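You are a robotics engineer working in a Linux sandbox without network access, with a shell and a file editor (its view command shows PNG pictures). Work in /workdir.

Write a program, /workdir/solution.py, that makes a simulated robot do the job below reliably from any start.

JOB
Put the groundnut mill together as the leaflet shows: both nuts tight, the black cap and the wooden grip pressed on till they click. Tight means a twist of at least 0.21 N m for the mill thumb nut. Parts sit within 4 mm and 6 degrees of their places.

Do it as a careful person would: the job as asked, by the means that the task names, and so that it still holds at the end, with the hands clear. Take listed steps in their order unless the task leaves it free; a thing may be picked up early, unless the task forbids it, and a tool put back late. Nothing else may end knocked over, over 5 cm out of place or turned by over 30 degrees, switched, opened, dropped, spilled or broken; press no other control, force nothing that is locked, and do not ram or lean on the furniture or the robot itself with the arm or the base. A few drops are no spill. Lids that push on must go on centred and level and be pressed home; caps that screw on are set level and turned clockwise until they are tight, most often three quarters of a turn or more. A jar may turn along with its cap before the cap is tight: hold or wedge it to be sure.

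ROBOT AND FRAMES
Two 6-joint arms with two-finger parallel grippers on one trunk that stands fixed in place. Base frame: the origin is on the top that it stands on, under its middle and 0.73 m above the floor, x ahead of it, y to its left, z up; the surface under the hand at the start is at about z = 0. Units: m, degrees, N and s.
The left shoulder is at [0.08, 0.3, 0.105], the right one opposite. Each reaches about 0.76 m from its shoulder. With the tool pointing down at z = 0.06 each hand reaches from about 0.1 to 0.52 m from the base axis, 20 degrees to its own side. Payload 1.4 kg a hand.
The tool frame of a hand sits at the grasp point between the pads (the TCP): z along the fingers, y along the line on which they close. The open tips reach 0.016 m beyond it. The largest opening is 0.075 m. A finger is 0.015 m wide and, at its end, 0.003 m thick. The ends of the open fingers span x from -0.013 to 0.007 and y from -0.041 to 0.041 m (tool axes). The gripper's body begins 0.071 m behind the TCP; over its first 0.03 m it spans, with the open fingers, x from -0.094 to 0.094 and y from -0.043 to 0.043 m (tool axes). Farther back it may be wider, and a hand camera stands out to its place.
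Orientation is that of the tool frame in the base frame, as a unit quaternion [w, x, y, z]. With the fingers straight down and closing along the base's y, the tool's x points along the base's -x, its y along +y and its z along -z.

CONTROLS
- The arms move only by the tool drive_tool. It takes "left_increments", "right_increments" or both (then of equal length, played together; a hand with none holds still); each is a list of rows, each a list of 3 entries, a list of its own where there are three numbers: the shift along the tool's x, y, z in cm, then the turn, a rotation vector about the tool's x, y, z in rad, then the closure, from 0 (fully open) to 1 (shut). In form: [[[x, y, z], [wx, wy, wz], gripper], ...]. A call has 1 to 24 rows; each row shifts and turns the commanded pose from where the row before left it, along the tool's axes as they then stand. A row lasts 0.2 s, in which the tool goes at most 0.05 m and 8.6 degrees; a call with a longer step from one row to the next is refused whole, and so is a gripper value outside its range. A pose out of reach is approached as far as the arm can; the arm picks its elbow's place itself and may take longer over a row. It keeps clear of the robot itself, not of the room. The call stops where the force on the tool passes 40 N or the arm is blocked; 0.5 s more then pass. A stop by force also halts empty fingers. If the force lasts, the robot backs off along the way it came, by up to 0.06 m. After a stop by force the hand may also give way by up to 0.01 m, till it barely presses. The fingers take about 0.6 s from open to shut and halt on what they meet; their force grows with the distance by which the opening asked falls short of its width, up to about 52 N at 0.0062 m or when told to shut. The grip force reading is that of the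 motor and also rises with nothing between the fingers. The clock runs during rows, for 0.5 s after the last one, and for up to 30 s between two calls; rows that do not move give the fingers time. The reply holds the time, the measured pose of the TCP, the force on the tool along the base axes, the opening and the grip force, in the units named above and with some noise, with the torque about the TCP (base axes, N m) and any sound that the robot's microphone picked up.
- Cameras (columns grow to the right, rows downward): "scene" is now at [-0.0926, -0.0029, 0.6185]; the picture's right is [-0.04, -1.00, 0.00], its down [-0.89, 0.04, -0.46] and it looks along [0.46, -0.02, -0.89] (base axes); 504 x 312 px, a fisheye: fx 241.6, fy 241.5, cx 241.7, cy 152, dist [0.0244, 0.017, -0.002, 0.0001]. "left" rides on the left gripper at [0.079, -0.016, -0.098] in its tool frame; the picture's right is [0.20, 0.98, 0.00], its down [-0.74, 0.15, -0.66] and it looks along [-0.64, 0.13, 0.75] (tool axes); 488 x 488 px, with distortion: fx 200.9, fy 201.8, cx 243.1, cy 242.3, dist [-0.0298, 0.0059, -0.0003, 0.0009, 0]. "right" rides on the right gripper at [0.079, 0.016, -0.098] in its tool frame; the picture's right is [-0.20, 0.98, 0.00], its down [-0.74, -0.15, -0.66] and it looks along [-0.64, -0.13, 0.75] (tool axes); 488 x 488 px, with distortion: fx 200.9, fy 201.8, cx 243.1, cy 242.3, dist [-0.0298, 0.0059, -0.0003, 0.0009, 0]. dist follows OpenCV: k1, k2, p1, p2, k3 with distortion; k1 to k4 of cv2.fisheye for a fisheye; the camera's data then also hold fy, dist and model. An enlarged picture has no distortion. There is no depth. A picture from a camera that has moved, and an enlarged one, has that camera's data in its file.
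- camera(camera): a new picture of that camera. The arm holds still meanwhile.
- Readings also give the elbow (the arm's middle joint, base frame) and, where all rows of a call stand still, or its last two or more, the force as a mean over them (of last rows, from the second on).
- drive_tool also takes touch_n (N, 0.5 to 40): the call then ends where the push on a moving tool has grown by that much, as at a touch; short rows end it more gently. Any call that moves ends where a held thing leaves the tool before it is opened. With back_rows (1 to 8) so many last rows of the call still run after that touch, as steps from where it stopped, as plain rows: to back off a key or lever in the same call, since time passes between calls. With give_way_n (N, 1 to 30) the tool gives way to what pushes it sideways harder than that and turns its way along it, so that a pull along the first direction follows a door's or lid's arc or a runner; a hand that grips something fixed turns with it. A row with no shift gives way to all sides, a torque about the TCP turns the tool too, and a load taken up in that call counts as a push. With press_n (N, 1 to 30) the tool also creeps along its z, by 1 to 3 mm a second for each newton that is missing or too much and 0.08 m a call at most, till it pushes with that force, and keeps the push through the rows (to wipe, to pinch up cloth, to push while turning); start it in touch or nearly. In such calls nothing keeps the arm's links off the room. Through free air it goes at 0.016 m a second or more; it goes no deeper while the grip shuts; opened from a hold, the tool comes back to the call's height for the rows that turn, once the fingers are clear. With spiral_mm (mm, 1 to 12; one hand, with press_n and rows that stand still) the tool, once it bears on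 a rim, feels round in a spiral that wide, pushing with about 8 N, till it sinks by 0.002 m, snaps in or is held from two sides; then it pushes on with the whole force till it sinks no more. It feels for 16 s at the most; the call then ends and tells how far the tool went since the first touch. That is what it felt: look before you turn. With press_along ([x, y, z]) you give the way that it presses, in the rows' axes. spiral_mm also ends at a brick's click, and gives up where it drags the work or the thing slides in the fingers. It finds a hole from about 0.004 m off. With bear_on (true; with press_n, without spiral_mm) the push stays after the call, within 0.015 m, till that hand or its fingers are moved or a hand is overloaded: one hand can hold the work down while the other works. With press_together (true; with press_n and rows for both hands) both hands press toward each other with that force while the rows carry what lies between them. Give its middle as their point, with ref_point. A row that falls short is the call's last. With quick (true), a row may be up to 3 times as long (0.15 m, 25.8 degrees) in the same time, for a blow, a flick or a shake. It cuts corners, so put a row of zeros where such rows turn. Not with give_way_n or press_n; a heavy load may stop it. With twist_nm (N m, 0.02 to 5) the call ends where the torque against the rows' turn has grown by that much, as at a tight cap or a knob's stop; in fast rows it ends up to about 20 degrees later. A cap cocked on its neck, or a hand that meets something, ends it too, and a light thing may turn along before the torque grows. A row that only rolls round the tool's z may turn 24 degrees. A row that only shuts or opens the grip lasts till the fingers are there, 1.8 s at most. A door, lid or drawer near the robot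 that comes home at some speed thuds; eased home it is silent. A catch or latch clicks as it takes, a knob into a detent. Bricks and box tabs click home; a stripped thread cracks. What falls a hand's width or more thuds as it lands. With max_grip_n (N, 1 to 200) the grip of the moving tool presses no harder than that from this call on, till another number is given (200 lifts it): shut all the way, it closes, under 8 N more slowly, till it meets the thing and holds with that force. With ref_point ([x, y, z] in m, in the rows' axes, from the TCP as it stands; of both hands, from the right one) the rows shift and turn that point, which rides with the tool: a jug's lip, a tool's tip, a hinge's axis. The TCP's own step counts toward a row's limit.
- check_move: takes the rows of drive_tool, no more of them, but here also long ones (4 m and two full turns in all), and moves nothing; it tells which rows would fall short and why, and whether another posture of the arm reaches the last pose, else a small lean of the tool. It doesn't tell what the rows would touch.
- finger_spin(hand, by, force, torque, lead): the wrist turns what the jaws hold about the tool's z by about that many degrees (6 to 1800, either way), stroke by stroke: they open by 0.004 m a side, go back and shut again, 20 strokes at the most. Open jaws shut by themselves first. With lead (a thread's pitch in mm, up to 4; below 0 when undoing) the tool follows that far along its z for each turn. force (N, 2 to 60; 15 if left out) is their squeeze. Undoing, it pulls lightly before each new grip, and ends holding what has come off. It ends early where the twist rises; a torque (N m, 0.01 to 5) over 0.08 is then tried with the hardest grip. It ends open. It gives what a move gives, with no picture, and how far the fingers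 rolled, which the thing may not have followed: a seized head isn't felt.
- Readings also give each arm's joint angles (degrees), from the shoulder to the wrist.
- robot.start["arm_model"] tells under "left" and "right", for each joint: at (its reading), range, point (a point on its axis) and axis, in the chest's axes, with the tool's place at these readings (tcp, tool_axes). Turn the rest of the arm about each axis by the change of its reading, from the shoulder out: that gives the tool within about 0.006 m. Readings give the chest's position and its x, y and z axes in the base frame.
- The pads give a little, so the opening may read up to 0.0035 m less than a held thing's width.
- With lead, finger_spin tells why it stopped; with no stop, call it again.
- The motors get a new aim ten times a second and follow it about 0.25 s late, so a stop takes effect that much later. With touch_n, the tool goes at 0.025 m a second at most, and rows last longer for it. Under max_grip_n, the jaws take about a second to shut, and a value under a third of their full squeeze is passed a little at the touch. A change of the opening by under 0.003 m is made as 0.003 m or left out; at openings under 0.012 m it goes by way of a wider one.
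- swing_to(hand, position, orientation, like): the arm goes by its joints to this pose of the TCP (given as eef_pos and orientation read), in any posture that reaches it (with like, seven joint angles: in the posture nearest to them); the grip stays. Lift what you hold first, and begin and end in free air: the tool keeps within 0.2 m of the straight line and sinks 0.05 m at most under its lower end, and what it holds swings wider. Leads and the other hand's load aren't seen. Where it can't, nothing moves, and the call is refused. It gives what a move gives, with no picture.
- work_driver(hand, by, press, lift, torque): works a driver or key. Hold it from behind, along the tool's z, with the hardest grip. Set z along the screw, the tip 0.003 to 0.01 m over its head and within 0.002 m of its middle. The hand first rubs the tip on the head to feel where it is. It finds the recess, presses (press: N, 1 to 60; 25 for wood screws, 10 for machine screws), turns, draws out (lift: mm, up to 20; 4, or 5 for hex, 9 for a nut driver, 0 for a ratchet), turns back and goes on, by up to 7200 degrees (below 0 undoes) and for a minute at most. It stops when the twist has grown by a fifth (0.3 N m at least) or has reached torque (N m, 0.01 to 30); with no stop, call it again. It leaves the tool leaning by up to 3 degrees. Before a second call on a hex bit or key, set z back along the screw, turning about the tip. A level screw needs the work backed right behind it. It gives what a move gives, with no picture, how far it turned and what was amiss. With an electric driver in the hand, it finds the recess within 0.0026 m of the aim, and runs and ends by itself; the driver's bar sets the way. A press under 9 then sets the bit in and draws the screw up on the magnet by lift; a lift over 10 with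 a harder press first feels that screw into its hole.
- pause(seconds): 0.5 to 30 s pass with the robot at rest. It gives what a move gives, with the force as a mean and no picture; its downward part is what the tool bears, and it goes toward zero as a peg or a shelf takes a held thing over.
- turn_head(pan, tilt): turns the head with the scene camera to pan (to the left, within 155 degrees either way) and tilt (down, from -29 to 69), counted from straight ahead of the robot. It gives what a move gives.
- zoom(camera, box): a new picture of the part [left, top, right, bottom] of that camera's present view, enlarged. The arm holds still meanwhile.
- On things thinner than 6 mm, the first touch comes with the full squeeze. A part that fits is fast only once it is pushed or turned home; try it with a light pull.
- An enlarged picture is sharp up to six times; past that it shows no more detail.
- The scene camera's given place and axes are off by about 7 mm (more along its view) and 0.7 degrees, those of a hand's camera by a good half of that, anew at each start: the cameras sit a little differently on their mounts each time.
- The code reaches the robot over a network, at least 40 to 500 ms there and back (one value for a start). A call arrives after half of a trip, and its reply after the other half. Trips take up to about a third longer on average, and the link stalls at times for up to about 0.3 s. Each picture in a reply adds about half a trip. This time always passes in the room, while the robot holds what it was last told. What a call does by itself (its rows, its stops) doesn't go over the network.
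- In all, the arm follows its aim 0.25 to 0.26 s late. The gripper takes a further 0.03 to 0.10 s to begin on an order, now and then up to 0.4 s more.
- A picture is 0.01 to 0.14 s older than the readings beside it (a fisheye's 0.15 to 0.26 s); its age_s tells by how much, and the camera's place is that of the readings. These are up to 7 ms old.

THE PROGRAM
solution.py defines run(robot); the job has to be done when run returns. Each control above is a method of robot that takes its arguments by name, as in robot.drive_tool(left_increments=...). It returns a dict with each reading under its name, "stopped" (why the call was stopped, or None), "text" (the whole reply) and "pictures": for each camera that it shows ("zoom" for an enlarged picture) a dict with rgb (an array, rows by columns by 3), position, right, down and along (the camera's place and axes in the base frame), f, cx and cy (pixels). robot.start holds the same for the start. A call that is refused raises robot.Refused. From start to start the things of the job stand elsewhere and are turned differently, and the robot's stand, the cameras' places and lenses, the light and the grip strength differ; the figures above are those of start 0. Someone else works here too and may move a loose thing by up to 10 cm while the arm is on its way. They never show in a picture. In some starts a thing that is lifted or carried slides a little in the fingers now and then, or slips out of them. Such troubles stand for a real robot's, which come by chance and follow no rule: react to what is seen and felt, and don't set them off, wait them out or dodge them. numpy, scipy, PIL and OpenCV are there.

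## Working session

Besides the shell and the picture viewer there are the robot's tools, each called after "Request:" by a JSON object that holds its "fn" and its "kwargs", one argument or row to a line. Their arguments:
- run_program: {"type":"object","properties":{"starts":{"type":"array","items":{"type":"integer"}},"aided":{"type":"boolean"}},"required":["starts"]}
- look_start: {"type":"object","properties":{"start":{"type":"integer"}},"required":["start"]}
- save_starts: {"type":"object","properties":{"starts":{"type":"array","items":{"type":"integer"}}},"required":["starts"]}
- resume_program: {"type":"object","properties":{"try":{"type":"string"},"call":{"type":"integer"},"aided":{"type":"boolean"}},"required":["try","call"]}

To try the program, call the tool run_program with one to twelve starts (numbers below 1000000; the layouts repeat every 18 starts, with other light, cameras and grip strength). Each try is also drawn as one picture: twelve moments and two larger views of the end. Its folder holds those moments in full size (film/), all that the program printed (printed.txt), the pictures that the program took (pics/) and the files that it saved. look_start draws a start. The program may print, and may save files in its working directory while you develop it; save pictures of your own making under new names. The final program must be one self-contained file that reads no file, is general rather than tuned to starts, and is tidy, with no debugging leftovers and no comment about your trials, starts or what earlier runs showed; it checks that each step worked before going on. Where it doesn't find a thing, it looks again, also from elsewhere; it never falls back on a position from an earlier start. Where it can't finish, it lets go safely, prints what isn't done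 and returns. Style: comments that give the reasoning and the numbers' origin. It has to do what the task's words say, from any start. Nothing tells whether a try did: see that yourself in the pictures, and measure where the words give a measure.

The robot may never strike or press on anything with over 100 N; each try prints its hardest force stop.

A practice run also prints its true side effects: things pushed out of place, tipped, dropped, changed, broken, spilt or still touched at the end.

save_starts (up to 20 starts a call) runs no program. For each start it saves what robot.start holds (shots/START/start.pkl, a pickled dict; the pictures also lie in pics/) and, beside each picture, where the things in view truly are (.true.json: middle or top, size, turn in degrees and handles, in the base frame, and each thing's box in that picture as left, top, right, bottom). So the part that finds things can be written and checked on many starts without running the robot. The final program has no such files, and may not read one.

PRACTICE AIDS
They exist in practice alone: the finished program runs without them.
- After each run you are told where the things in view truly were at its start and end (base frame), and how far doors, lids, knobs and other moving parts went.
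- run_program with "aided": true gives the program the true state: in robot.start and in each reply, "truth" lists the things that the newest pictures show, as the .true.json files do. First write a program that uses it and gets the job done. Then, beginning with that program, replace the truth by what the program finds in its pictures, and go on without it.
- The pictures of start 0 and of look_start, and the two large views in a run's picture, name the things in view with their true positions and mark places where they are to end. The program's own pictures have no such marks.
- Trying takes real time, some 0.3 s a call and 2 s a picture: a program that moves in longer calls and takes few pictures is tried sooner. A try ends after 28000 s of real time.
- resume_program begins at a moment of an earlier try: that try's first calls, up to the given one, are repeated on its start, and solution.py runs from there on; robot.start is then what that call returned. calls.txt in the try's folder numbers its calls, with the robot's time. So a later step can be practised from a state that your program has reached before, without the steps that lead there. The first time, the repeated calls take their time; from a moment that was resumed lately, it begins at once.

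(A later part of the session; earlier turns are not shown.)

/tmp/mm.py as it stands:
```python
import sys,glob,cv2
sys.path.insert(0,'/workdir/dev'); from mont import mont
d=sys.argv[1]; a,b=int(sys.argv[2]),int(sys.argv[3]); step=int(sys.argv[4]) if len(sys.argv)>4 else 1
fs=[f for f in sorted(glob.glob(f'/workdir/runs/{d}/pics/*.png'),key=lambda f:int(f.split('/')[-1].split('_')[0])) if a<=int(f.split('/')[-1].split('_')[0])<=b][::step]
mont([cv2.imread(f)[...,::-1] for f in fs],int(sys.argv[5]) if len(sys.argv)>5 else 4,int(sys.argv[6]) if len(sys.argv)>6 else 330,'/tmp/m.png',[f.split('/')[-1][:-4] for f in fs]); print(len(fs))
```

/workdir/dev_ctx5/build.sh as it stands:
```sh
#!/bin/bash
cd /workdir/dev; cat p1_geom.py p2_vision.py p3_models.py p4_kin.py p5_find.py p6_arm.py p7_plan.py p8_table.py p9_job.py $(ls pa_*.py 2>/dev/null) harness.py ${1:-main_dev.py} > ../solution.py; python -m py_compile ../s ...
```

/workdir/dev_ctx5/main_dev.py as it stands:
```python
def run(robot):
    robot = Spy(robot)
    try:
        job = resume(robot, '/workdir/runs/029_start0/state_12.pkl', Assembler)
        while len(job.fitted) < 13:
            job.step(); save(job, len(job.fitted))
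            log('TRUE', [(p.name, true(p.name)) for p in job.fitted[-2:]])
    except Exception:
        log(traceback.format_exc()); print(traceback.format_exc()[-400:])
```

View /tmp/m.png

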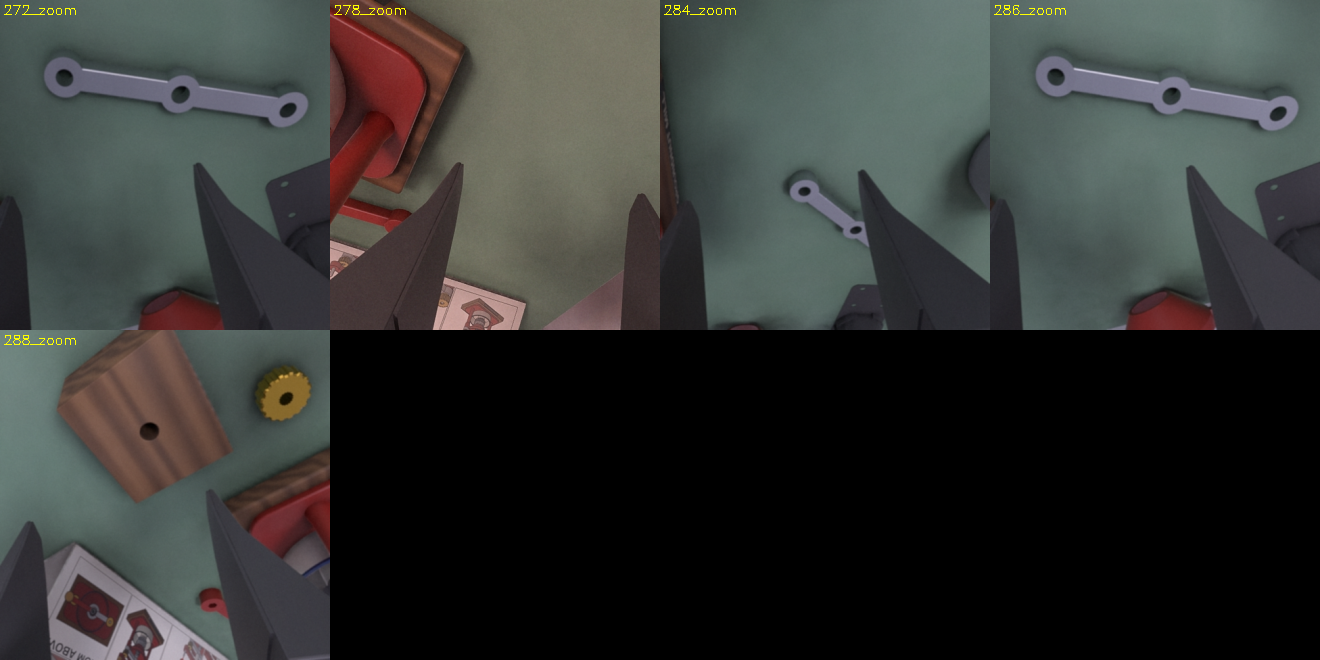

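```bash
cd /workdir/dev; python /tmp/mm.py 052_start108 205 262 1 6 250; sed -n '/^class Grasp/,/^def alike/p' p7_plan.py
```

```text
27
class Grasp:
    """A way to hold a part: the tool's pose in the part's frame and the width
    between the pads (given in mm and degrees). `slant` leans the whole hand about its
    heading, for a sloping wall. `cost`, and a tilt other than the `best`, count against it."""

    def __init__(self, point, heading, tilt, width, floor=0.0, depth=None, slant=0.0, spare=18, cost=0.0, best=25):
        lean = turn(slant * DEG * np.array([np.cos(heading * DEG), np.sin(heading * DEG), 0]))
        axes = lean @ hand_axes(heading * DEG, tilt * DEG)
        if depth is None:
            # The pads take the point as deep between them as leaves the tips 3 mm over the floor.
            free = point[2] - floor - 3 - 6 * abs(axes[2, 0])
            depth = np.clip(16 - free / max(-axes[2, 2], 0.1), 3, 13)
        self.tool = self.start = pose((np.array(point) - axes @ [1, 0, depth]) * MM, axes)
        self.point, self.width, self.up = np.array(point) * MM, width * MM, lean @ UP
        self.gap = min(self.width + spare * MM, WIDEST)
        self.cost = cost + abs(abs(tilt) - best) / 200

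    def as_held(self, T):
        """This grasp with the part at T in the hand."""
        grasp = copy.copy(self)
        grasp.tool = grasp.start = inverse(T)
        return grasp

    def askew(self, degrees=(0, 0, 0), aside=0):
        """This grasp begun turned (about the part's axes) or some millimetres aside, for where
        the hand cannot get at the part squarely. The closing pads bring the part into line."""
        grasp = copy.copy(self)
        grasp.start = turned_about(self.tool, np.array(degrees) * DEG, self.point) @ pose((0, aside * MM, 0))
        grasp.gap = min(self.gap + 0.2 * MM * length(degrees), WIDEST)
        grasp.cost += length(degrees) / 100 + abs(aside) / 25
        return grasp

    def wide_open(self):
        grasp = copy.copy(self)
        grasp.gap, grasp.cost = WIDEST, self.cost + 0.02
        return grasp


def grasps_for(part):
    """The ways to take a part. Wide open, the fingers get 12 mm farther round the trunk's foot."""
    grasps = holds_on(part)
    return grasps + [grasp.wide_open() for grasp in grasps if length(part.middle[:2]) < 0.12]


def holds_on(part):
    """The ways to hold a part. One that has toppled may also be taken from its side or from below."""
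    name, tilts = part.name, (-15, 0, 12, 22, 28, 34, 39, 43)
    steep = [50, 58, 66, 78, 90, 102, 114, 126, 133, 140, 160, -70, -90, -110, -126, -133, -140, -160] * bool(part.toppled)
    if name in ("lower burr", "upper burr"):
        return ([Grasp((0, 0, 9), 0, t, 56).askew(aside=aside) for t in tilts for aside in (0, -5, 5)]
                + [Grasp((0, 0, 8), 0, t, 56, depth=10) for t in steep])
    if name == "bowl":
        return [Grasp((0, 0, 18), 0, t, 37.8, floor=5.3) for t in tilts]
    if name == "spindle":
        return [Grasp((0, 0, z), 0, t, 10, depth=13.5 + part.toppled, cost=(z - 125) / 150)
                for z in (125, 145) for t in (22, 28, 34, 39, 45, 55, *steep[1:])]
    if name == "hopper":
        # Across the wall, clear of the ears. The pads settle midway between the cone's slope and the upright rim.
        return [Grasp((48.5 * np.cos(a * DEG), 48.5 * np.sin(a * DEG), 40), a + 90 * s, t, 9, depth=5,
                      slant=17 * s, spare=24)
                for a in range(30, 151, 12) for s in (-1, 1) for t in (*tilts, *steep[:3])]
    if name == "bridge":
        # Across the middle ring the fingers can turn 24 degrees before they meet the bar.
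        # Held by its far half, its near end would hide everything from the camera.
        return ([Grasp((-28, 0, 8), 0, t, 13.6, cost=0.15) for t in tilts]
                + [Grasp((0, 0, 8), h, t, 24, cost=0.01 * (24 - abs(h)))
                   for h in (-24, -16, 16, 24) for t in (*tilts, 48, 54, 59)])
    if name == "crank":
        return [Grasp((x, 0, 7), h, t, 13.6).askew((0, 0, a))
                for x in (30, 55) for h in (0, 180) for t in (*tilts, 48, 54) for a in (0, -14, 14, -28, 28)]
    if name == "grip":  # the less the hand is tilted at the pin, the more of the mill its camera sees
        return [Grasp((0, 0, 20), 0, s * t, 24, depth=9 + abs(t - 90) / 20, best=58).askew((a, 0, 0))
                for s in (-1, 1) for t in range(50, 131, 8) for a in (0, -18, 18, -32, 32)]
    height, width = {"worm": (22, 24.2), "nut": (13, 29.2), "collar": (19, 22), "cap": (11, 22)}[name]
    upturned = 10.5 if name == "nut" else height
    return ([Grasp((0, 0, height), 0, t, width) for t in tilts]
            + [Grasp((0, 0, height), 0, t, width, depth=10) for t in steep if abs(t) < 130]
            + [Grasp((0, 0, upturned), 0, t, width, depth=12) for t in steep if abs(t) > 130])


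def alike(kind, T):
```

View /tmp/m.png

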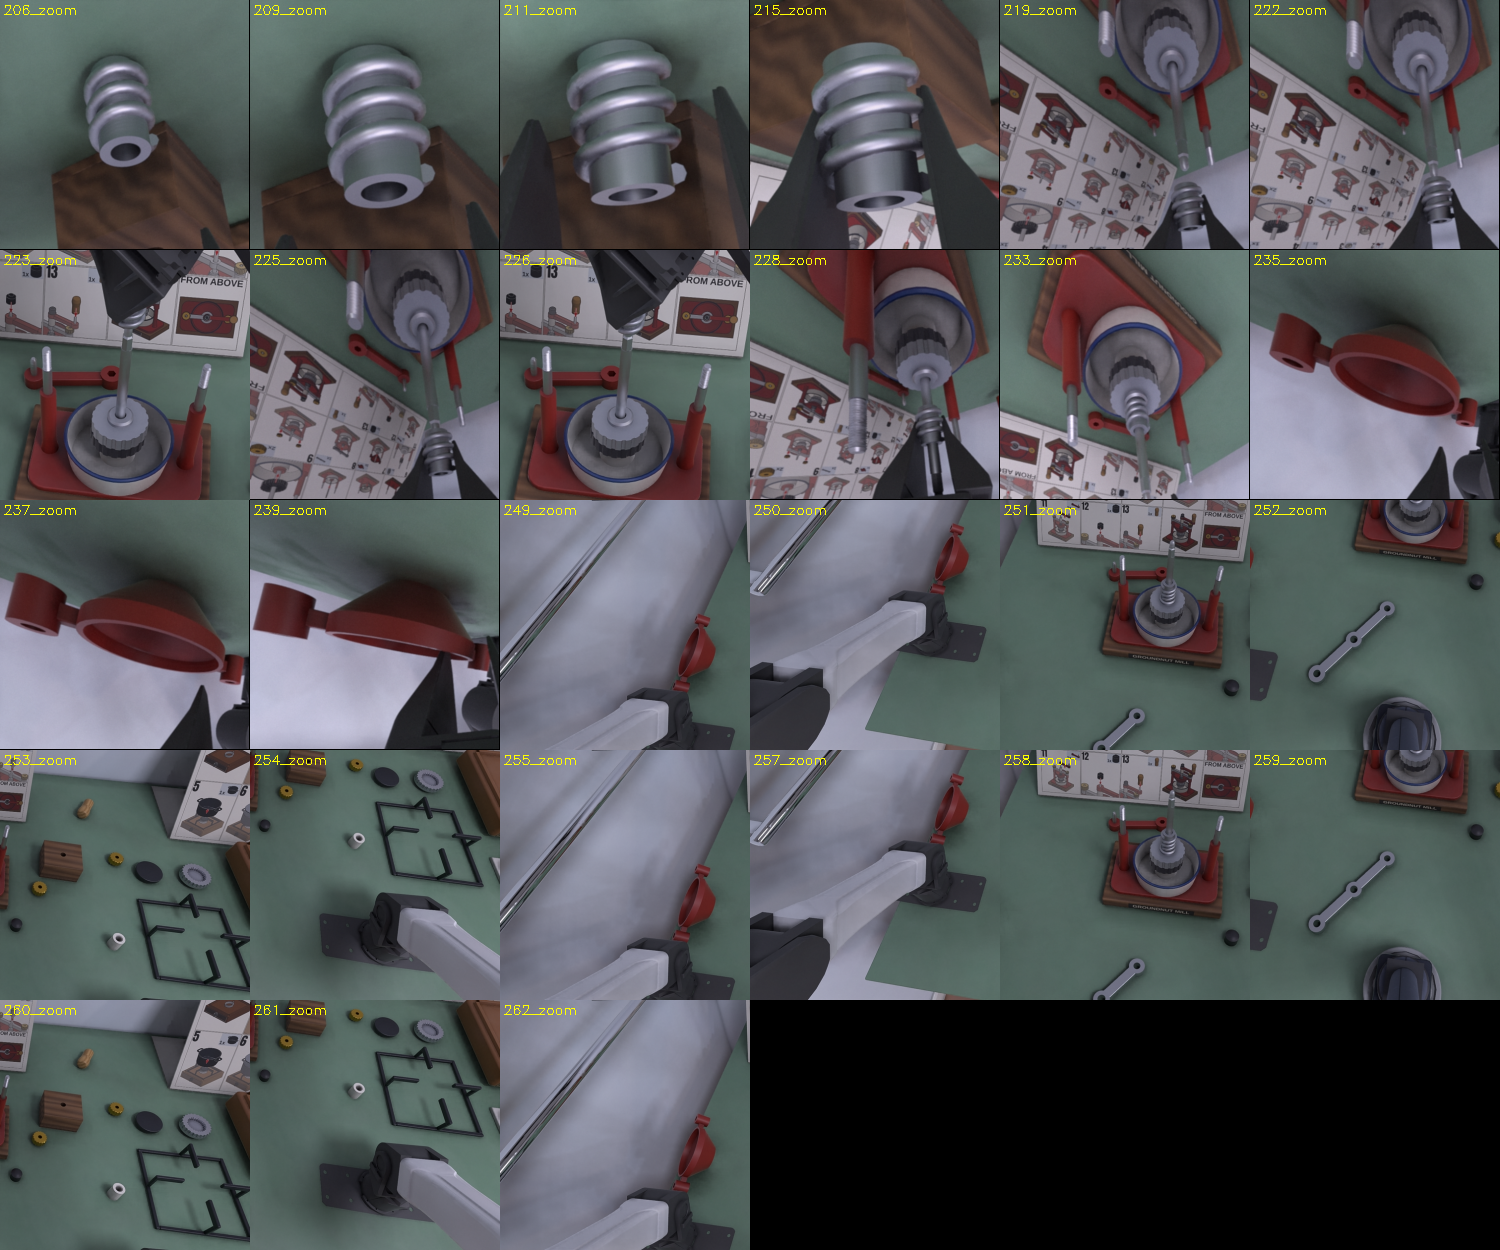

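```bash
cd /workdir/dev; cat main_drop.py main_x.py plan17.py; python /tmp/mm.py 052_start117 330 620 6 6 250
```

```text
def topple(job, part, angle):
    best = None
    for arm in job.arms:
        grasps = grasps_for(part); space = job.space(arm, [part])
        picks, sources = job.pick_merits(space, arm, part.name, part.T, grasps)
        i = best_pair(picks, picks, grasps)[0]
        if best is None or picks[i] > best.merit: best = Move(picks[i], arm, grasps[i], sources[i], sources[i])
    job.move = best; job.take(part, best); arm, hold = best.arm, job.hold
    rng = np.random.default_rng(Count.n); space = job.space(arm)
    for T in job.free_spots(part, np.eye(4))[::3]:
        for k in range(12):
            a = rng.uniform(0, 6.3)
            P = upright(T[:3, 3], rng.uniform(0, 6.3)); P = turned_about(P, angle * DEG * np.array([np.cos(a), np.sin(a), 0]), carry(P, part.kind.middle))
            P = shifted(P, (0.05 - carry(P, part.kind.skin)[:, 2].min()) * UP)
            if space.merit(arm, hold.tool_for(P)[None], WIDEST)[0] > 0.3:
                job.travel(arm, hold.tool_for(P)); arm.set_gap(WIDEST); job.recover(); return
    raise Trouble('no place to topple')
def erect(job, name):
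    step = [s.name for s in SEATS].index(name)
    for _ in range(4):
        if job.hold: job.resume_move()
        if job.missing(name): job.survey()
        if job.missing(name): job.look_around(name)
        bad = [p for p in job.named(name) if p.toppled]
        log('STATE', name, [(np.round(p.middle * 1000), round(np.arccos(p.T[2, 2]) / DEG)) for p in job.named(name)], 'TRUE', true(name))
        if not bad: return
        part = bad[0]; t = time.time(); ways = job.seat_ways(part, step); d = job.direct_move(part, part.T, step, ways)
        m = job.staging_move(part, step, ways)
        log('PLAN', name, 'direct', d and d.merit, 'staging', m and (m.merit, np.arccos(m.target[2, 2]) / DEG), 't %.0f' % (time.time() - t))
        if m is None: return
        job.move, job.failures = m, 0; job.take(part, m); job.resume_move()
        job.forget(part); job.lost.pop()
def run(robot):
    robot = Spy(robot)
    job = Assembler(robot); job.begin(); job.do_step(0)
    for name in ('spindle', 'hopper', 'cap', 'nut', 'collar', 'worm', 'upper burr'):
        try:
            job.persist(lambda: job.named(name) or job.survey()); job.persist(lambda: topple(job, job.named(name)[0] if job.named(name) or job.survey() or 1 else 0, 20 if name == 'spindle' else 60), tries=2)
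            if name == 'spindle': job.do_step(1)
            else: job.persist(erect, job, name, tries=4)
        except Exception:
            log(traceback.format_exc()); print('FAILED', name)
            try: job.withdraw()
            except Exception: job.hold = None
    job.withdraw()
import glob
def run(robot):
    robot = Spy(robot)
    try:
        # the saved state whose call has this time
        now = robot.start['time_s']; found = []
        for d in sorted(glob.glob('/workdir/runs/04[1-9]_*') + glob.glob('/workdir/runs/05*')):
            if not os.path.exists(d + '/calls.txt') or not os.path.exists(d + '/log.txt'): continue
            times = {int(l.split()[0]): float(l.split()[1]) for l in open(d + '/calls.txt') if l.split()[0].isdigit()}
            for l in open(d + '/log.txt'):
                if '#### saved' in l:
                    n = int(l[1:l.index(']')])
                    if n in times and abs(times[n] - now) < 3:
                        S = pickle.load(open(f"{d}/state_{l.split()[3]}.pkl", 'rb')); k = Linkage.__new__(Linkage); k.__dict__.update(S['links'][0])
                        err = sum(length(Linkage.tool(type('L', (Linkage,), {'__init__': lambda s, d: s.__dict__.update(d)})(L), a['q'])[:3, 3] - robot.start[a['side'] + '_eef_pos']) for L, a in zip(S['links'], S['arms']))
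                        found.append((err, f"{d}/state_{l.split()[3]}.pkl"))
        path = min(found)[1]; print(path[14:], end=' ')
        job = resume(robot, path, Assembler)
        for step in range(len(job.fitted), int(os.environ.get('LAST', 13))):
            job.do_step(step); save(job, step + 1)
        for arm in job.arms: job.park(arm)
        print('DONE')
    except Exception:
        log(traceback.format_exc()); print('FAILED', traceback.format_exc()[-300:])
# offline: survey + plan every layout with teleporting arms
exec(open('/workdir/dev/off.py').read())
import json, glob, time, multiprocessing as mp
cv2.setNumThreads(1)
ALL=[0,1,2,3,4,6,7,8,9,10,11,12,13,14,15,16,17]
class Fake:
    def __init__(s,n): s.start=pickle.load(open(f'/workdir/shots/{n}/start.pkl','rb'))
def make(n):
    L=pickle.load(open(glob.glob(f'/workdir/runs/00[89]_start{n}/log.pkl')[0],'rb'))
    J=Assembler(Fake(n))
    J.head=View(L['wide']); J.head_view=lambda p=None: View(stitched(L['tiles']),J.head.eye)
    for a in J.arms: a.q=PARK.copy()
    J.survey()
    if os.environ.get('SEED'):
        rng=np.random.default_rng([n,int(os.environ['SEED'])])
        tr=json.load(open(f'/workdir/shots/{n}/pics/000_scene.true.json'))['things']
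        ds=[np.array(t['centre'][:2])-p.middle[:2] for t in tr for p in J.loose if NAMES.get(p.name)==t['name'] and p.name!='nut']
        by=pose(np.r_[np.median(ds,0)+rng.normal(0,0.003,2),0])
        J.stand,J.head.eye,J.clutter=by@J.stand,by@J.head.eye,carry(by,J.clutter); J.left_edge+=by[1,3]; J.fixtures=cKDTree(J.clutter)
        for p in J.loose: p.T=by@p.T
        for a in J.arms: a.offsets=rng.normal(0,[.3,.3,.3,2,2,3])*DEG; a.drift=rng.normal(0,0.003,3)
    return J
f = lambda T: 'h%.0f t%.0f' % (np.arctan2(-T[0, 1], T[1, 1]) / DEG, np.arccos(-T[2, 2]) / DEG)
def go(J,arm,goal,gap):
    if is_tucked(arm): arm.q=PARK.copy()
    goal=arm.joints(goal) if np.ndim(goal)==2 else goal
    nodes=J.space(arm).route(arm,goal,gap,J.load_points(arm)); arm.q=goal; return len(nodes)
def do(J,part,m,out):
    t=time.time(); arm=m.arm; other=J.arms[arm is J.arms[0]]; legs=[]
    try:
        if not is_parked(other): legs.append(go(J,other,PARK,WIDEST))
        if at_foot(other,part): other.q=tucking(other)[-1]; legs.append(' TUCK')
        part.T=m.source; way=approach(part.name,m.grasp,part.T)
        legs.append(go(J,arm,shifted(part.T@m.grasp.start,1.3*way),m.grasp.gap))
        J.hold=Hold(arm,part,m.grasp,inverse(m.grasp.tool)); arm.q=arm.joints(shifted(part.T@m.grasp.start,0.058*UP))
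        if m.seat:
            legs.append(go(J,arm,J.hold.tool_for(m.at(m.seat.top+15*MM,m.twist)),m.grasp.width))
        else:
            legs.append(go(J,arm,J.hold.tool_for(shifted(m.target,0.035*UP)),m.grasp.width))
    except Trouble as e: legs.append('!! '+str(e))
    if m.seat:
        part.T=m.at(m.seat.height); J.loose.remove(part); J.fitted.append(part); arm.q=arm.joints(m.at(m.seat.top+12*MM,m.twist)@m.grasp.tool)
    else:
        part.T=settled(part.name,m.target); part.reach=1.0; part.staged+=1; arm.q=arm.joints(shifted(m.target@m.grasp.tool,approach(part.name,m.grasp,m.target)))
    J.hold=None
    if m.merit<0.35 or not m.seat or part.name in('grip','crank') or any(isinstance(l,str) for l in legs): out.append(f"{part.name[:7]}:{arm.side[0]}{'' if m.seat else '>'}{' '+f(m.target@m.grasp.tool) if m.seat and part.name in('grip',) else ''}{' skew%.0f'%(length(turn_of(inverse(m.grasp.start)@m.grasp.tool))/DEG) if np.abs(m.grasp.start-m.grasp.tool).max()>1e-6 else ''} {m.merit:.2f}"+''.join(l for l in legs if isinstance(l,str))+(' (%.0fs)'%(time.time()-t) if time.time()-t>5 else ''))
def job(n):
    out=[]; t0=time.process_time()
    try:
        J=make(n); out.append('missing %s'%[k for k in KINDS if k!='plate' and J.missing(k)>0])
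        for step in range(13):
            J.daring=0.0; tries=0
            if step==2 and J.missing('grip'): J.loose.append(Part('grip',pickle.load(open('/workdir/runs/029_start0/state_12.pkl','rb'))['loose'][-1][1])); print(J.loose[-1].middle)
            for part,m in iter(J.early_move,None): out.append('EARLY'); do(J,part,m,out)
            while len(J.fitted)==step:
                part=J.named(SEATS[step].name)[0]
                try: m=J.choose_move(part,step)
                except Trouble:
                    out.append('DARING'); tries+=1
                    if tries>2: raise
                    continue
                do(J,part,m,out)
            if step==CAP:
                while abs(J.astray)>2.5*DEG:
                    a,tools=J.best_fork(32,8); out+=['fork %s %.0f'%(a.side[0],J.astray/DEG)]*bool(abs(J.astray)>0.15)
                    hub=J.fitted[CRANK].T[:3,3]; J.fitted[CRANK].T=turned_about(J.fitted[CRANK].T,swing(*((T[:3,3]-hub)*[1,1,0] for T in tools[[0,-1]])),hub)
            if step==9: J.fitted[1].T=upright(J.fitted[1].T[:3,3],np.random.default_rng(n).uniform(0,1.05))
            if SEATS[step].name=='nut':
                a,tools=J.widest_swivel(J.fitted[step]); out+=[f'swivel {a.side[0]} {len(tools)*7}']*(len(tools)<10)
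        J.fitted[CRANK].T=J.stand@DROOPING; a,c=J.best_clamp()
        J.fitted[CRANK].T=turned_about(J.fitted[CRANK].T,0.1*UP,J.stand[:3,3]); b,tools=J.best_fork(57,28.4)
        o=J.arms[a is J.arms[0]]
        go(J,o,PARK,WIDEST); go(J,a,J.stand @ DROOPING @ c @ pose((0, 0, -0.06)),WIDEST)
    except Exception as e: out.append('FAIL '+str(e))
    _print(n,'cpu %.0f'%(time.process_time()-t0),' | '.join(out),flush=True)
if __name__=='__main__':
    mp.Pool(2).map(job,[int(a) for a in sys.argv[1:]] or ALL,1)
26
```

View /tmp/m.png

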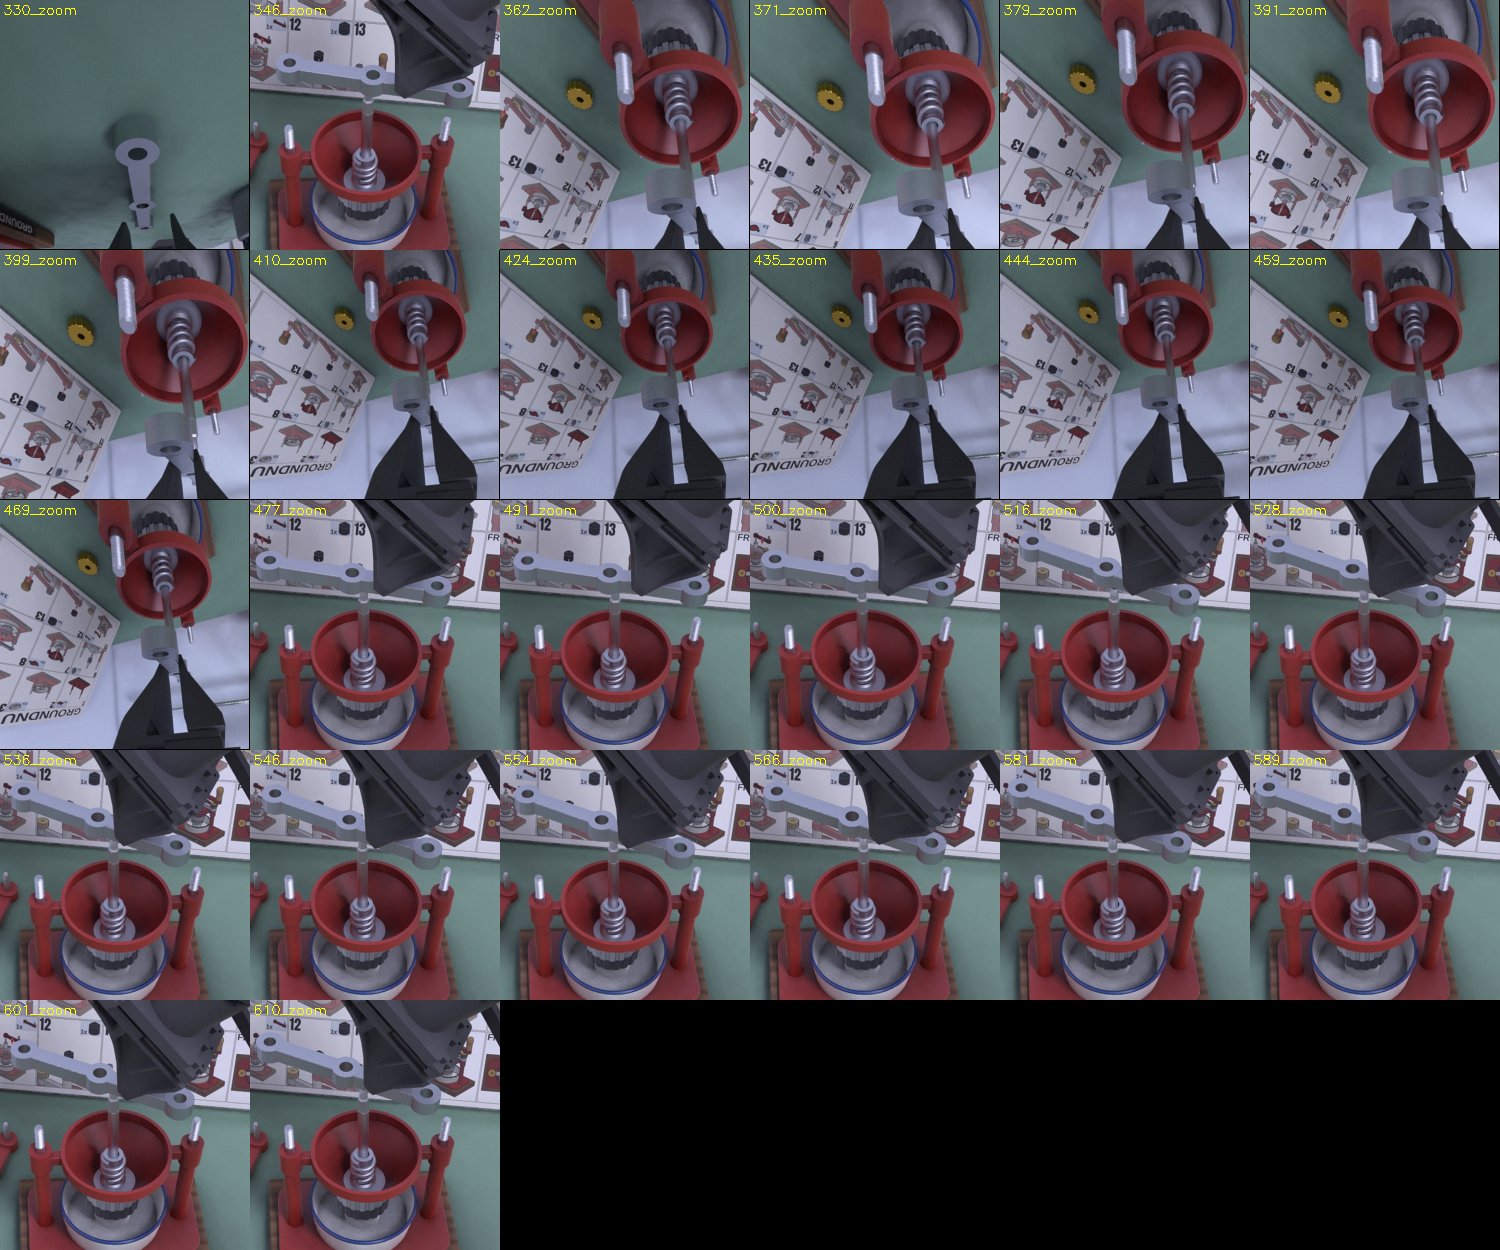

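```bash
cd /workdir; ls; wc -l solution.py; cmp solution.py dev/bak/final_052.py && echo same; ls runs | tail -15; wc -l dev/p*.py
```

```text
__pycache__
dev
dev_ctx5
pics
runs
shots
solution.py
start0
2687 solution.py
same
051_start88
051_start89
051_start99
052_start108
052_start109
052_start110
052_start111
052_start112
052_start113
052_start114
052_start115
052_start116
052_start117
052_start118
052_start119
   276 dev/p1_geom.py
   184 dev/p2_vision.py
    93 dev/p3_models.py
    85 dev/p4_kin.py
   136 dev/p5_find.py
   214 dev/p6_arm.py
   254 dev/p7_plan.py
   464 dev/p8_table.py
   225 dev/p9_plan.py
   336 dev/pa_handle.py
   401 dev/pb_job.py
     8 dev/pf.py
    45 dev/pfit.py
    77 dev/plan17.py
    23 dev/plan_top.py
    19 dev/pz_run.py
  2840 total
```

```bash
cd /workdir/dev; cat build.sh; cat main_dev.py; cat pz_run.py; cat pb_job.py
```

```text
#!/bin/bash
cd /workdir/dev
if [ "$1" = final ]; then cat p[1-9]_*.py p[a-b]_*.py pz_run.py > ../solution.py
else cat p[1-9]_*.py p[a-b]_*.py pz_run.py harness.py ${1:-main_dev.py} > ../solution.py; fi
python -m py_compile ../solution.py
wrap_method(Assembler, 'do_step', lambda s, o, step: save(s, step + 1))
_run = run
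def run(robot):
    _run(Spy(robot))


def run(robot):
    job, done = Assembler(robot), 0
    try:
        job.persist(job.begin, tries=3)
        for step in range(len(SEATS)):
            job.do_step(step)
            done += 1
    except Exception as trouble:
        print(f"Giving up: {trouble}. Not done:", ", ".join(seat.name for seat in SEATS[done:]))
    else:
        print("The mill is together.")
    try:
        job.persist(job.withdraw, tries=3)
    except Exception:
        print("The hands could not be taken clear.")
        if job.hold:
            job.hold.arm.set_gap(job.hold.grasp.gap)


# ----------------------------------------------------------------------------
# The job: the leaflet's steps, with the nuts, the crank, the cap and the grip.
# ----------------------------------------------------------------------------
PITCH = 1.25 * MM  # of the M8 studs
SWIVEL = 7 * DEG  # a row's turn
ON_PIN = pose((PIN * MM, 0, 15.3 * MM))  # where the grip rests on the crank until it is pressed


class Assembler(Fitter):
    def begin(self):
        """Folds the arms away, sets the hands' cameras right and surveys the table."""
        for arm in self.arms:
            self.travel(arm, pose([0.33, arm.tool[1, 3], 0.3], hand_axes(0, 50 * DEG)))
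            self.park(arm)
            arm.find_mount()
        self.robot.turn_head(pan=8, tilt=54)
        self.head = View(self.robot.camera(camera="scene")["pictures"]["scene"])
        self.survey()
        self.centre_frame()

    def persist(self, action, *details, tries=6):
        """Tries an action until it works."""
        for attempt in range(tries):
            try:
                if attempt:
                    self.recover()
                return action(*details)
            except Exception as trouble:  # a refused call or a fit gone astray is met in the same way
                print("Mishap:", trouble)
                if attempt == tries - 1:
                    raise

    def recover(self):
        """Gets the hands free after a mishap. A part that has slipped out
        on its peg has slid down it; any other will have to be looked for."""
        if self.hold and self.hold.empty and self.hold.threaded:
            self.let_go(self.move)
        elif self.hold and self.hold.empty:
            self.hold.part.T = self.hold.pose
            self.forget(self.hold.part)
            self.hold = None
        self.back_off()
        if self.blind > 1:  # the stand may have been moved
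            self.blind = 0
            self.survey()

    def withdraw(self):
        """Leaves the hands empty and clear of the mill."""
        self.recover()
        if self.hold:
            self.set_aside(self.move.source)
        for arm in self.arms:
            self.park(arm)

    def do_step(self, step):
        seat, self.daring = SEATS[step], 0.0
        self.persist(self.fetch_early)
        self.persist(self.put_on, step, tries=14)
        if seat.name == "spindle" and any(self.missing(later.name) for later in SEATS[step + 1:]):
            self.persist(self.survey)  # in its holder it may have hidden something
        if seat.name == "nut":
            self.persist(self.tighten, self.fitted[step], tries=3)
        if seat.name == "collar":
            self.persist(self.see_hexagon, tries=3)
        if step >= CAP:
            self.persist(self.secure, step, tries=5)

    def fetch_early(self):
        if self.hold:
            self.resume_move()
        for part, self.move in iter(self.early_move, None):
            self.failures = 0
            self.take(part, self.move)
            self.resume_move()

    def put_on(self, step):
        self.bring(step)
        self.check_seated(step)

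    def bring(self, step):
        """Brings a part to its seat, by way of the table if no one grasp serves at both ends."""
        name = SEATS[step].name
        while len(self.fitted) == step:
            if self.hold:
                self.resume_move()
                continue
            if name == "grip":
                self.turn_crank(4 * DEG)
            if not self.named(name):
                self.survey()
            if not self.named(name):
                self.look_around(name)
            part = self.named(name)[0]
            self.move, self.failures = self.choose_move(part, step), 0
            self.take(part, self.move)

    def resume_move(self):
        """Ends the move of the held part, planned anew from how it now sits in the fingers.
        If it cannot get to its seat so, or that keeps failing, it is set down to be taken anew."""
        hold, move, self.failures = self.hold, self.move, self.failures + 1
        if not move.seat:
            return self.set_aside(*[move.target, move.source][self.failures > 2:])
        (merit,), (move.target,), (move.twist,) = self.seat_merits(
            self.space(hold.arm), hold.arm, move.seat, [hold.grasp.as_held(hold.T)])
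        if hold.part.name != "spindle" and (merit < -0.1 or self.failures > 2):
            return self.set_aside(move.source)
        if self.failures > 5:  # a last resort for the spindle, which will topple
            self.set_aside(move.source)
            return self.forget(hold.part)
        with self.noting_mishap(hold.arm, hold.tool_for(move.at(move.seat.top + 12 * MM, move.twist))):
            self.start_on(move)
            self.send_home(move)

    def send_home(self, move):
        seat = move.seat
        if seat.name == "crank":
            self.engage(move)
        elif not self.lower(move.at(seat.release)):
            raise Trouble(f"the {seat.name} binds on its way down")
        if seat.name == "cap":
            self.press()
        self.let_go(move)

    def check_seated(self, step):
        part, seat = self.fitted[step], SEATS[step]
        arm = self.arm_out()
        if step == GRIP:  # it may have turned the crank
            self.vantage(arm, 0.02)
            self.see_handle(arm)
        rise = self.rise_of(arm, part, part.fall + 0.006)
        if rise is None:
            self.forget(self.fitted.pop())
            raise Trouble(f"the {seat.name} is not on the mill")
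        if rise > (11 if seat.name == "nut" else 4) * MM:  # a nut rests 7.5 mm up, where its thread begins
            self.reseat(step, rise)
            raise Trouble(f"the {seat.name} had stuck {rise / MM:.0f} mm above its place")

    def arm_out(self):
        """The arm that is out; one is brought out if both are parked."""
        arm = min(self.arms, key=is_parked)
        if is_parked(arm) or arm.at_mill is None:
            self.bring_out(arm)
        return arm

    def reseat(self, step, rise=0.0):
        """Takes hold of a part that is on its peg but not home, and sends it home."""
        part, seat = self.fitted[step], SEATS[step]
        home, part.T = part.T, shifted(part.T, rise * UP)
        move = self.best_pick(part, 0)
        move.seat = seat
        try:
            if move.merit < ENOUGH:
                raise Trouble(f"no hand gets at the {seat.name} on the mill")
            self.take_hold(part, move)
            self.hold.threaded = True
            self.observe()
            self.send_home(move)
        finally:
            if self.hold:
                self.let_go(move)
            part.T = home

    # ---- the nuts

    def widest_swivel(self, nut):
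        """The arm and the tool poses, a row apart and clockwise, with which the nut
        can be turned farthest in one stroke. No arm can point straight down this high
        up, so the tilted hand swivels round the stud, where finger_spin would roll it."""
        best = None, []
        for arm in self.arms:
            space = self.space(arm, [nut])
            ahead = np.arctan2(*(nut.T[:2, 3] - arm.linkage.base[:2])[::-1])
            spun = np.array([upright(nut.T[:3, 3], ahead + a) for a in np.arange(17, -18, -1) * SWIVEL])
            for tilt in (30, 24, 18, 12):
                tools = spun @ Grasp((0, 0, 13), 0, tilt, 29.2, depth=10).tool  # the tips pass 4 mm over the bridge
                able = space.merit(arm, lifted(tools, [0, 8 * MM, 35 * MM]), 0.044).min(1) > 0.15
                runs = np.split(np.arange(len(tools)), np.flatnonzero(np.diff(able)) + 1)
                run = max((run for run in runs if able[run[0]]), key=len, default=[])[:19]
                if len(run) > len(best[1]):
                    best = arm, tools[run]
        if len(best[1]) < 8:
            raise Trouble("no arm has room to turn the nut")
        return best

    def tighten(self, nut):
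        """Screws a nut down, stroke by stroke, and then twists it tight."""
        arm, tools = self.widest_swivel(nut)
        self.bring_out(arm)
        rise, at, gap = self.rise_of(arm, nut, 8 * MM) or 0.0, len(tools) // 2, 0.044
        self.travel(arm, shifted(tools[at], (rise + 0.03) * UP), gap)
        for above in (0.012, 0.0):
            self.get_bearings(arm)
            arm.settle(shifted(tools[at], (rise + above) * UP))
        self.get_bearings(arm)
        sag, firm, turned = arm.sag, 0, 0.0
        while firm < 3:
            if turned > 2 * np.pi * 10:  # six turns take it down
                raise Trouble("the nut does not get tight")
            path = lifted(tools, [rise])[:, 0]
            arm.through([*lifted(path[at:0:-1], [2 * MM])[:, 0], path[0]], gap=gap, sag=sag)
            arm.settle(path[0], within=1.5 * MM)
            sag = arm.sag
            if firm:
                # The arm overruns a stop and then pulls the nut back, so the last twists are slow.
                path = [turned_about(path[0], -a * UP, nut.T[:3, 3]) for a in np.arange(0, 45, 2) * DEG]
            stopped = arm.through(path[1:], gap=0, twist_nm=0.45 if firm else 0.25)
            if arm.opening < 0.024:
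                raise Trouble("the fingers have missed the nut")
            angle = -turn_of(arm.tool @ inverse(tools[0]))[2]
            at, turned = int(np.clip(round(angle / SWIVEL), 0, len(tools) - 1)), turned + max(angle, SWIVEL)
            rise = max(rise - PITCH * angle / (2 * np.pi), 0)
            # It is tight when two slow twists running are stopped, the second almost at once.
            firm = 0 if not stopped else firm + 1 if firm < 2 or angle < 12 * DEG else firm
        arm.set_gap(gap)
        arm.withdraw(0.04 * UP)
        if (self.rise_of(arm, nut, 8 * MM) or 0.0) > 3 * MM:
            raise Trouble("the nut is hard to turn before it is down")

    # ---- the crank

    def see_hexagon(self):
        """Measures how the spindle's hexagon is turned."""
        arm, spindle = self.arm_out(), self.fitted[SPINDLE]
        view = arm.look(around(carry(spindle.T, [[0, 0, 0.175]]), 0.016))
        others = self.scene(spindle) + [arm.hand()]
        fits = [fit([view], spindle.kind.solids[1:], upright(spindle.T[:3, 3], yaw), others,
                    (1.5 * MM, np.array([0.2, 0.2, 4]) * DEG), reach=1.5 * MM) for yaw in np.arange(0, 60, 5) * DEG]
        spindle.T = upright(spindle.T[:3, 3], yaw_of(max(fits, key=lambda f: f[1])[0]))

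    def engage(self, move):
        """Lowers the crank over the hexagon, feeling for it to either side if it does not go at once."""
        hold, arm = self.hold, move.arm
        for twist in np.array([0, 8, -8, 16, -16, 24, -24]) * DEG:
            if twist:
                arm.line(hold.tool_for(move.at(TIP * MM - 7 * MM, twist)))
                self.observe()
            if self.lower(move.at(move.seat.release, twist), tries=1):
                move.target = upright(move.target[:3, 3], yaw_of(hold.pose))
                return
            arm.nudge(hold.point(), 6 * MM * UP)
        raise Trouble("the crank does not go over the hexagon")

    @property
    def astray(self):
        """How far the crank is turned from its place. Where its pin is tells that best."""
        pin = carry(inverse(self.stand) @ self.fitted[CRANK].T, [PIN * MM, 0, 0.035])
        return np.arctan2(-pin[1], -pin[0])

    def see_handle(self, arm):
        """Measures how the crank, with its grip if that is on, is turned and droops. Returns its pose."""
        crank, grips = self.fitted[CRANK], self.fitted[GRIP:]
        handle = crank.kind.solids + [Placed(grip.kind.solids, ON_PIN) for grip in grips]
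        self.get_bearings(arm)
        for turns in ((0, -6, 6), range(-180, 180, 8)):
            starts = [crank.T] + [self.stand @ upright((0, 0, 0), self.astray + a * DEG) @ DROOPING for a in turns]
            view = arm.look(around(np.vstack([carry(T, hull_of(handle[2:])) for T in starts]), 0.012))
            T, support = max((locate(view, handle, start, self.scene(crank, *grips) + [arm.hand()],
                                     (2 * MM, np.array([1, 1, 3]) * DEG), 6 * MM, np.zeros(3))
                              for start in starts), key=lambda f: f[1])
            if support > 0.38:
                crank.T = T
                for grip in grips:
                    grip.T = T @ ON_PIN
                return T
        raise Trouble("the crank does not show")

    def best_fork(self, height, width):
        """The arm and the tool poses that lead the crank's end farthest towards its place, with the
        fingers at `height` on either side of it. They need not turn with it within 50 degrees."""
        crank, best = self.fitted[CRANK], (0, None, None)
        # It trails the fingers by its play, so they go that much farther.
        yaws = yaw_of(crank.T) - np.linspace(0, self.astray + np.sign(self.astray) * 1.2 / PIN,
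                                             int(abs(self.astray) / (4 * DEG)) + 2)
        ends = [carry(turned_about(crank.T, (yaw - yaws[0]) * UP, crank.T[:3, 3]), [PIN * MM, 0, height * MM]) for yaw in yaws]
        for arm in self.arms:
            space = self.space(arm, [crank] + self.fitted[GRIP:])
            for heading, tilt in np.ndindex(24, 5):
                fork = Grasp((0, 0, 0), 15 * heading, 22 + 8 * tilt, width, floor=-12)
                tools, square = np.array([shifted(fork.tool, end) for end in ends]), np.abs(np.cos(yaws - 15 * heading * DEG))
                merits = np.where(square > 0.64, space.merit(arm, lifted(tools, [0, 0.03]), fork.gap).min(1), 0)
                merits[0] = self.wary(arm, tools[0], merits[0])
                count = np.argmin(np.r_[merits, 0] > ENOUGH)
                if count > 1:
                    worth = count - fork.cost + 0.1 * (not is_parked(arm)) + 0.4 * (
                        merits[:count].min() + square[count - 1] + self.stand_in_view(arm, tools[0]))
                    best = max(best, (worth, arm, tools[:count]), key=lambda b: b[0])
        if best[1] is None:
            raise Trouble("no hand gets at the crank's end")
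        return best[1:]

    def turn_crank(self, within):
        """Turns the crank to its place. Its pin, or the grip's bulge, rides loosely between
        the fingers: squeezed, it would make the crank a lever that prises off the cap."""
        height, width = (57, 28.8) if self.fitted[GRIP:] else (32, 8)
        for attempt in range(7):
            arm = self.arm_out()
            self.vantage(arm, 0.02)
            self.see_handle(arm)
            if abs(self.astray) < within + 0.3 * DEG * attempt:
                return
            arm, tools = self.best_fork(height, width)
            with self.noting_mishap(arm, tools[0]):
                self.bring_out(arm)
                self.travel(arm, shifted(tools[0], 0.035 * UP), (width + 22) * MM)
                for above in (0.018, 0.0, 0.0):
                    self.get_bearings(arm)
                    arm.settle(shifted(tools[0], above * UP))
            stopped = arm.through(tools[:-1], gap=(width + 2.5) * MM, touch_n=20)
            for _ in range(3):  # the wrist overshoots by some millimetres, so the last of the way goes in nudges
                stopped = stopped or arm.nudge(np.zeros(3), 0.75 * (tools[-1] - arm.tool)[:3, 3], 2)
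            hub = self.fitted[CRANK].T[:3, 3]
            turned = swing(*((T[:3, 3] - hub) * [1, 1, 0] for T in (tools[0], arm.tool)))
            for part in [self.fitted[CRANK]] + self.fitted[GRIP:]:
                part.T = turned_about(part.T, turned, hub)
            arm.set_gap((width + 22) * MM)
            arm.withdraw(0.035 * UP)
        raise Trouble("the crank does not stay in its place")

    # ---- the cap and the grip

    @property
    def cap_is_home(self):
        """It snaps as it goes on, and pops if it comes off."""
        return [sound for sound in self.sounds if sound in ("snap", "pop")][-1:] == ["snap"]

    def secure(self, step):
        """Sees to it that the cap has clicked, and in the last step that the grip has too."""
        if step == GRIP and "grip" not in self.sounds:
            self.squeeze()
        for _ in range(3):
            if step == GRIP:
                self.turn_crank(1.3 * DEG)  # 2 mm at the grip
            if self.cap_is_home:
                return
            self.reseat(CAP)
        raise Trouble("the cap does not click")

    def press(self):
        """Presses the held cap down until it snaps home, and takes the force off again.
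        The arm stops itself at 40 N; a steeper rise carries it a little past that."""
        arm, point, relaxed = self.hold.arm, self.hold.point(), self.hold.arm.aim
        for pace in (1, 2, 3):
            for _ in range(15 // pace):
                if arm.nudge(point, -2 * MM * pace * UP, 2, force=3.5 * pace) or self.cap_is_home:
                    break
            arm.send(np.linspace(arm.aim, relaxed, 5))
            if self.cap_is_home:
                return
            self.observe()

    def best_clamp(self):
        """The arm, and the tool's pose on the crank, with one open finger under the crank's end and the
        other over the grip. Coming along the crank is best: a chance touch then does not turn it."""
        crank = self.fitted[CRANK]
        clamps = [Grasp((PIN, 0, 35.6), 180 + h, 90, 71, depth=10, slant=s, cost=abs(h) / 100)
                  for h in range(-80, 81, 10) for s in (-90, 90)]
        tools = np.array([[crank.T @ c.tool @ pose((0, 0, -back)) for back in (0.008, 0.03, 0.06)] for c in clamps])
        merits = np.array([self.space(arm, [crank, self.fitted[GRIP]]).merit(arm, tools, WIDEST).min(1)
                           for arm in self.arms])
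        if merits.max() < ENOUGH:
            raise Trouble("no hand gets round the crank and its grip")
        merits = np.where(merits >= ENOUGH, np.minimum(merits, 0.4) - [c.cost for c in clamps], -np.inf)
        arm, clamp = np.unravel_index(np.argmax(merits), merits.shape)
        return self.arms[arm], clamps[clamp].tool

    def squeeze(self):
        """Presses the grip home between the jaws. Pushing down on it instead would make
        the crank a lever that prises off the cap. The two just fit into the open jaws."""
        self.turn_crank(10 * DEG)
        arm, clamp = self.best_clamp()
        tips = np.array([3, 0, 16]) * MM
        self.bring_out(arm)
        self.travel(arm, self.fitted[CRANK].T @ clamp @ pose((0, 0, -0.06)), WIDEST)
        for back in (0.04, 0.028):
            arm.settle(self.see_handle(arm) @ clamp @ pose((0, 0, -back)), tips)
        for _ in range(12):
            miss, forward = carry(self.see_handle(arm) @ clamp, tips) - carry(arm.tool, tips), arm.tool[:3, 2]
            ahead = miss @ forward
            if length(miss) < 2.5 * MM:
                break
            # With under 2 mm to spare above and below, the jaws go on only while they are at the right height.
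            going = min(ahead, 10 * MM) if abs(miss @ arm.tool[:3, 1]) < 1.2 * MM or ahead < 12 * MM else 0
            arm.nudge(tips, miss + (going - ahead) * forward, 2)
        else:
            raise Trouble("the jaws do not get round the crank and its grip")
        arm.nudge(tips, 2 * MM * UP)  # the crank has play upwards, but none downwards
        heard = len(self.sounds)
        for _ in range(3):
            if "snap" not in self.sounds[heard:]:
                arm.set_gap(WIDEST)
                arm.set_gap(0)
        # The first snap was the cap's. The last is the grip's, even if it came as that was put on.
        for later in [i for i, sound in enumerate(self.sounds) if sound == "snap"][1:][-1:]:
            self.sounds[later] = "grip"
        arm.set_gap(WIDEST)
        arm.nudge(tips, -1.5 * MM * UP)
        arm.nudge(tips, -0.045 * arm.tool[:3, 2], 6)
        if "grip" not in self.sounds:
            raise Trouble("the grip does not click")
```

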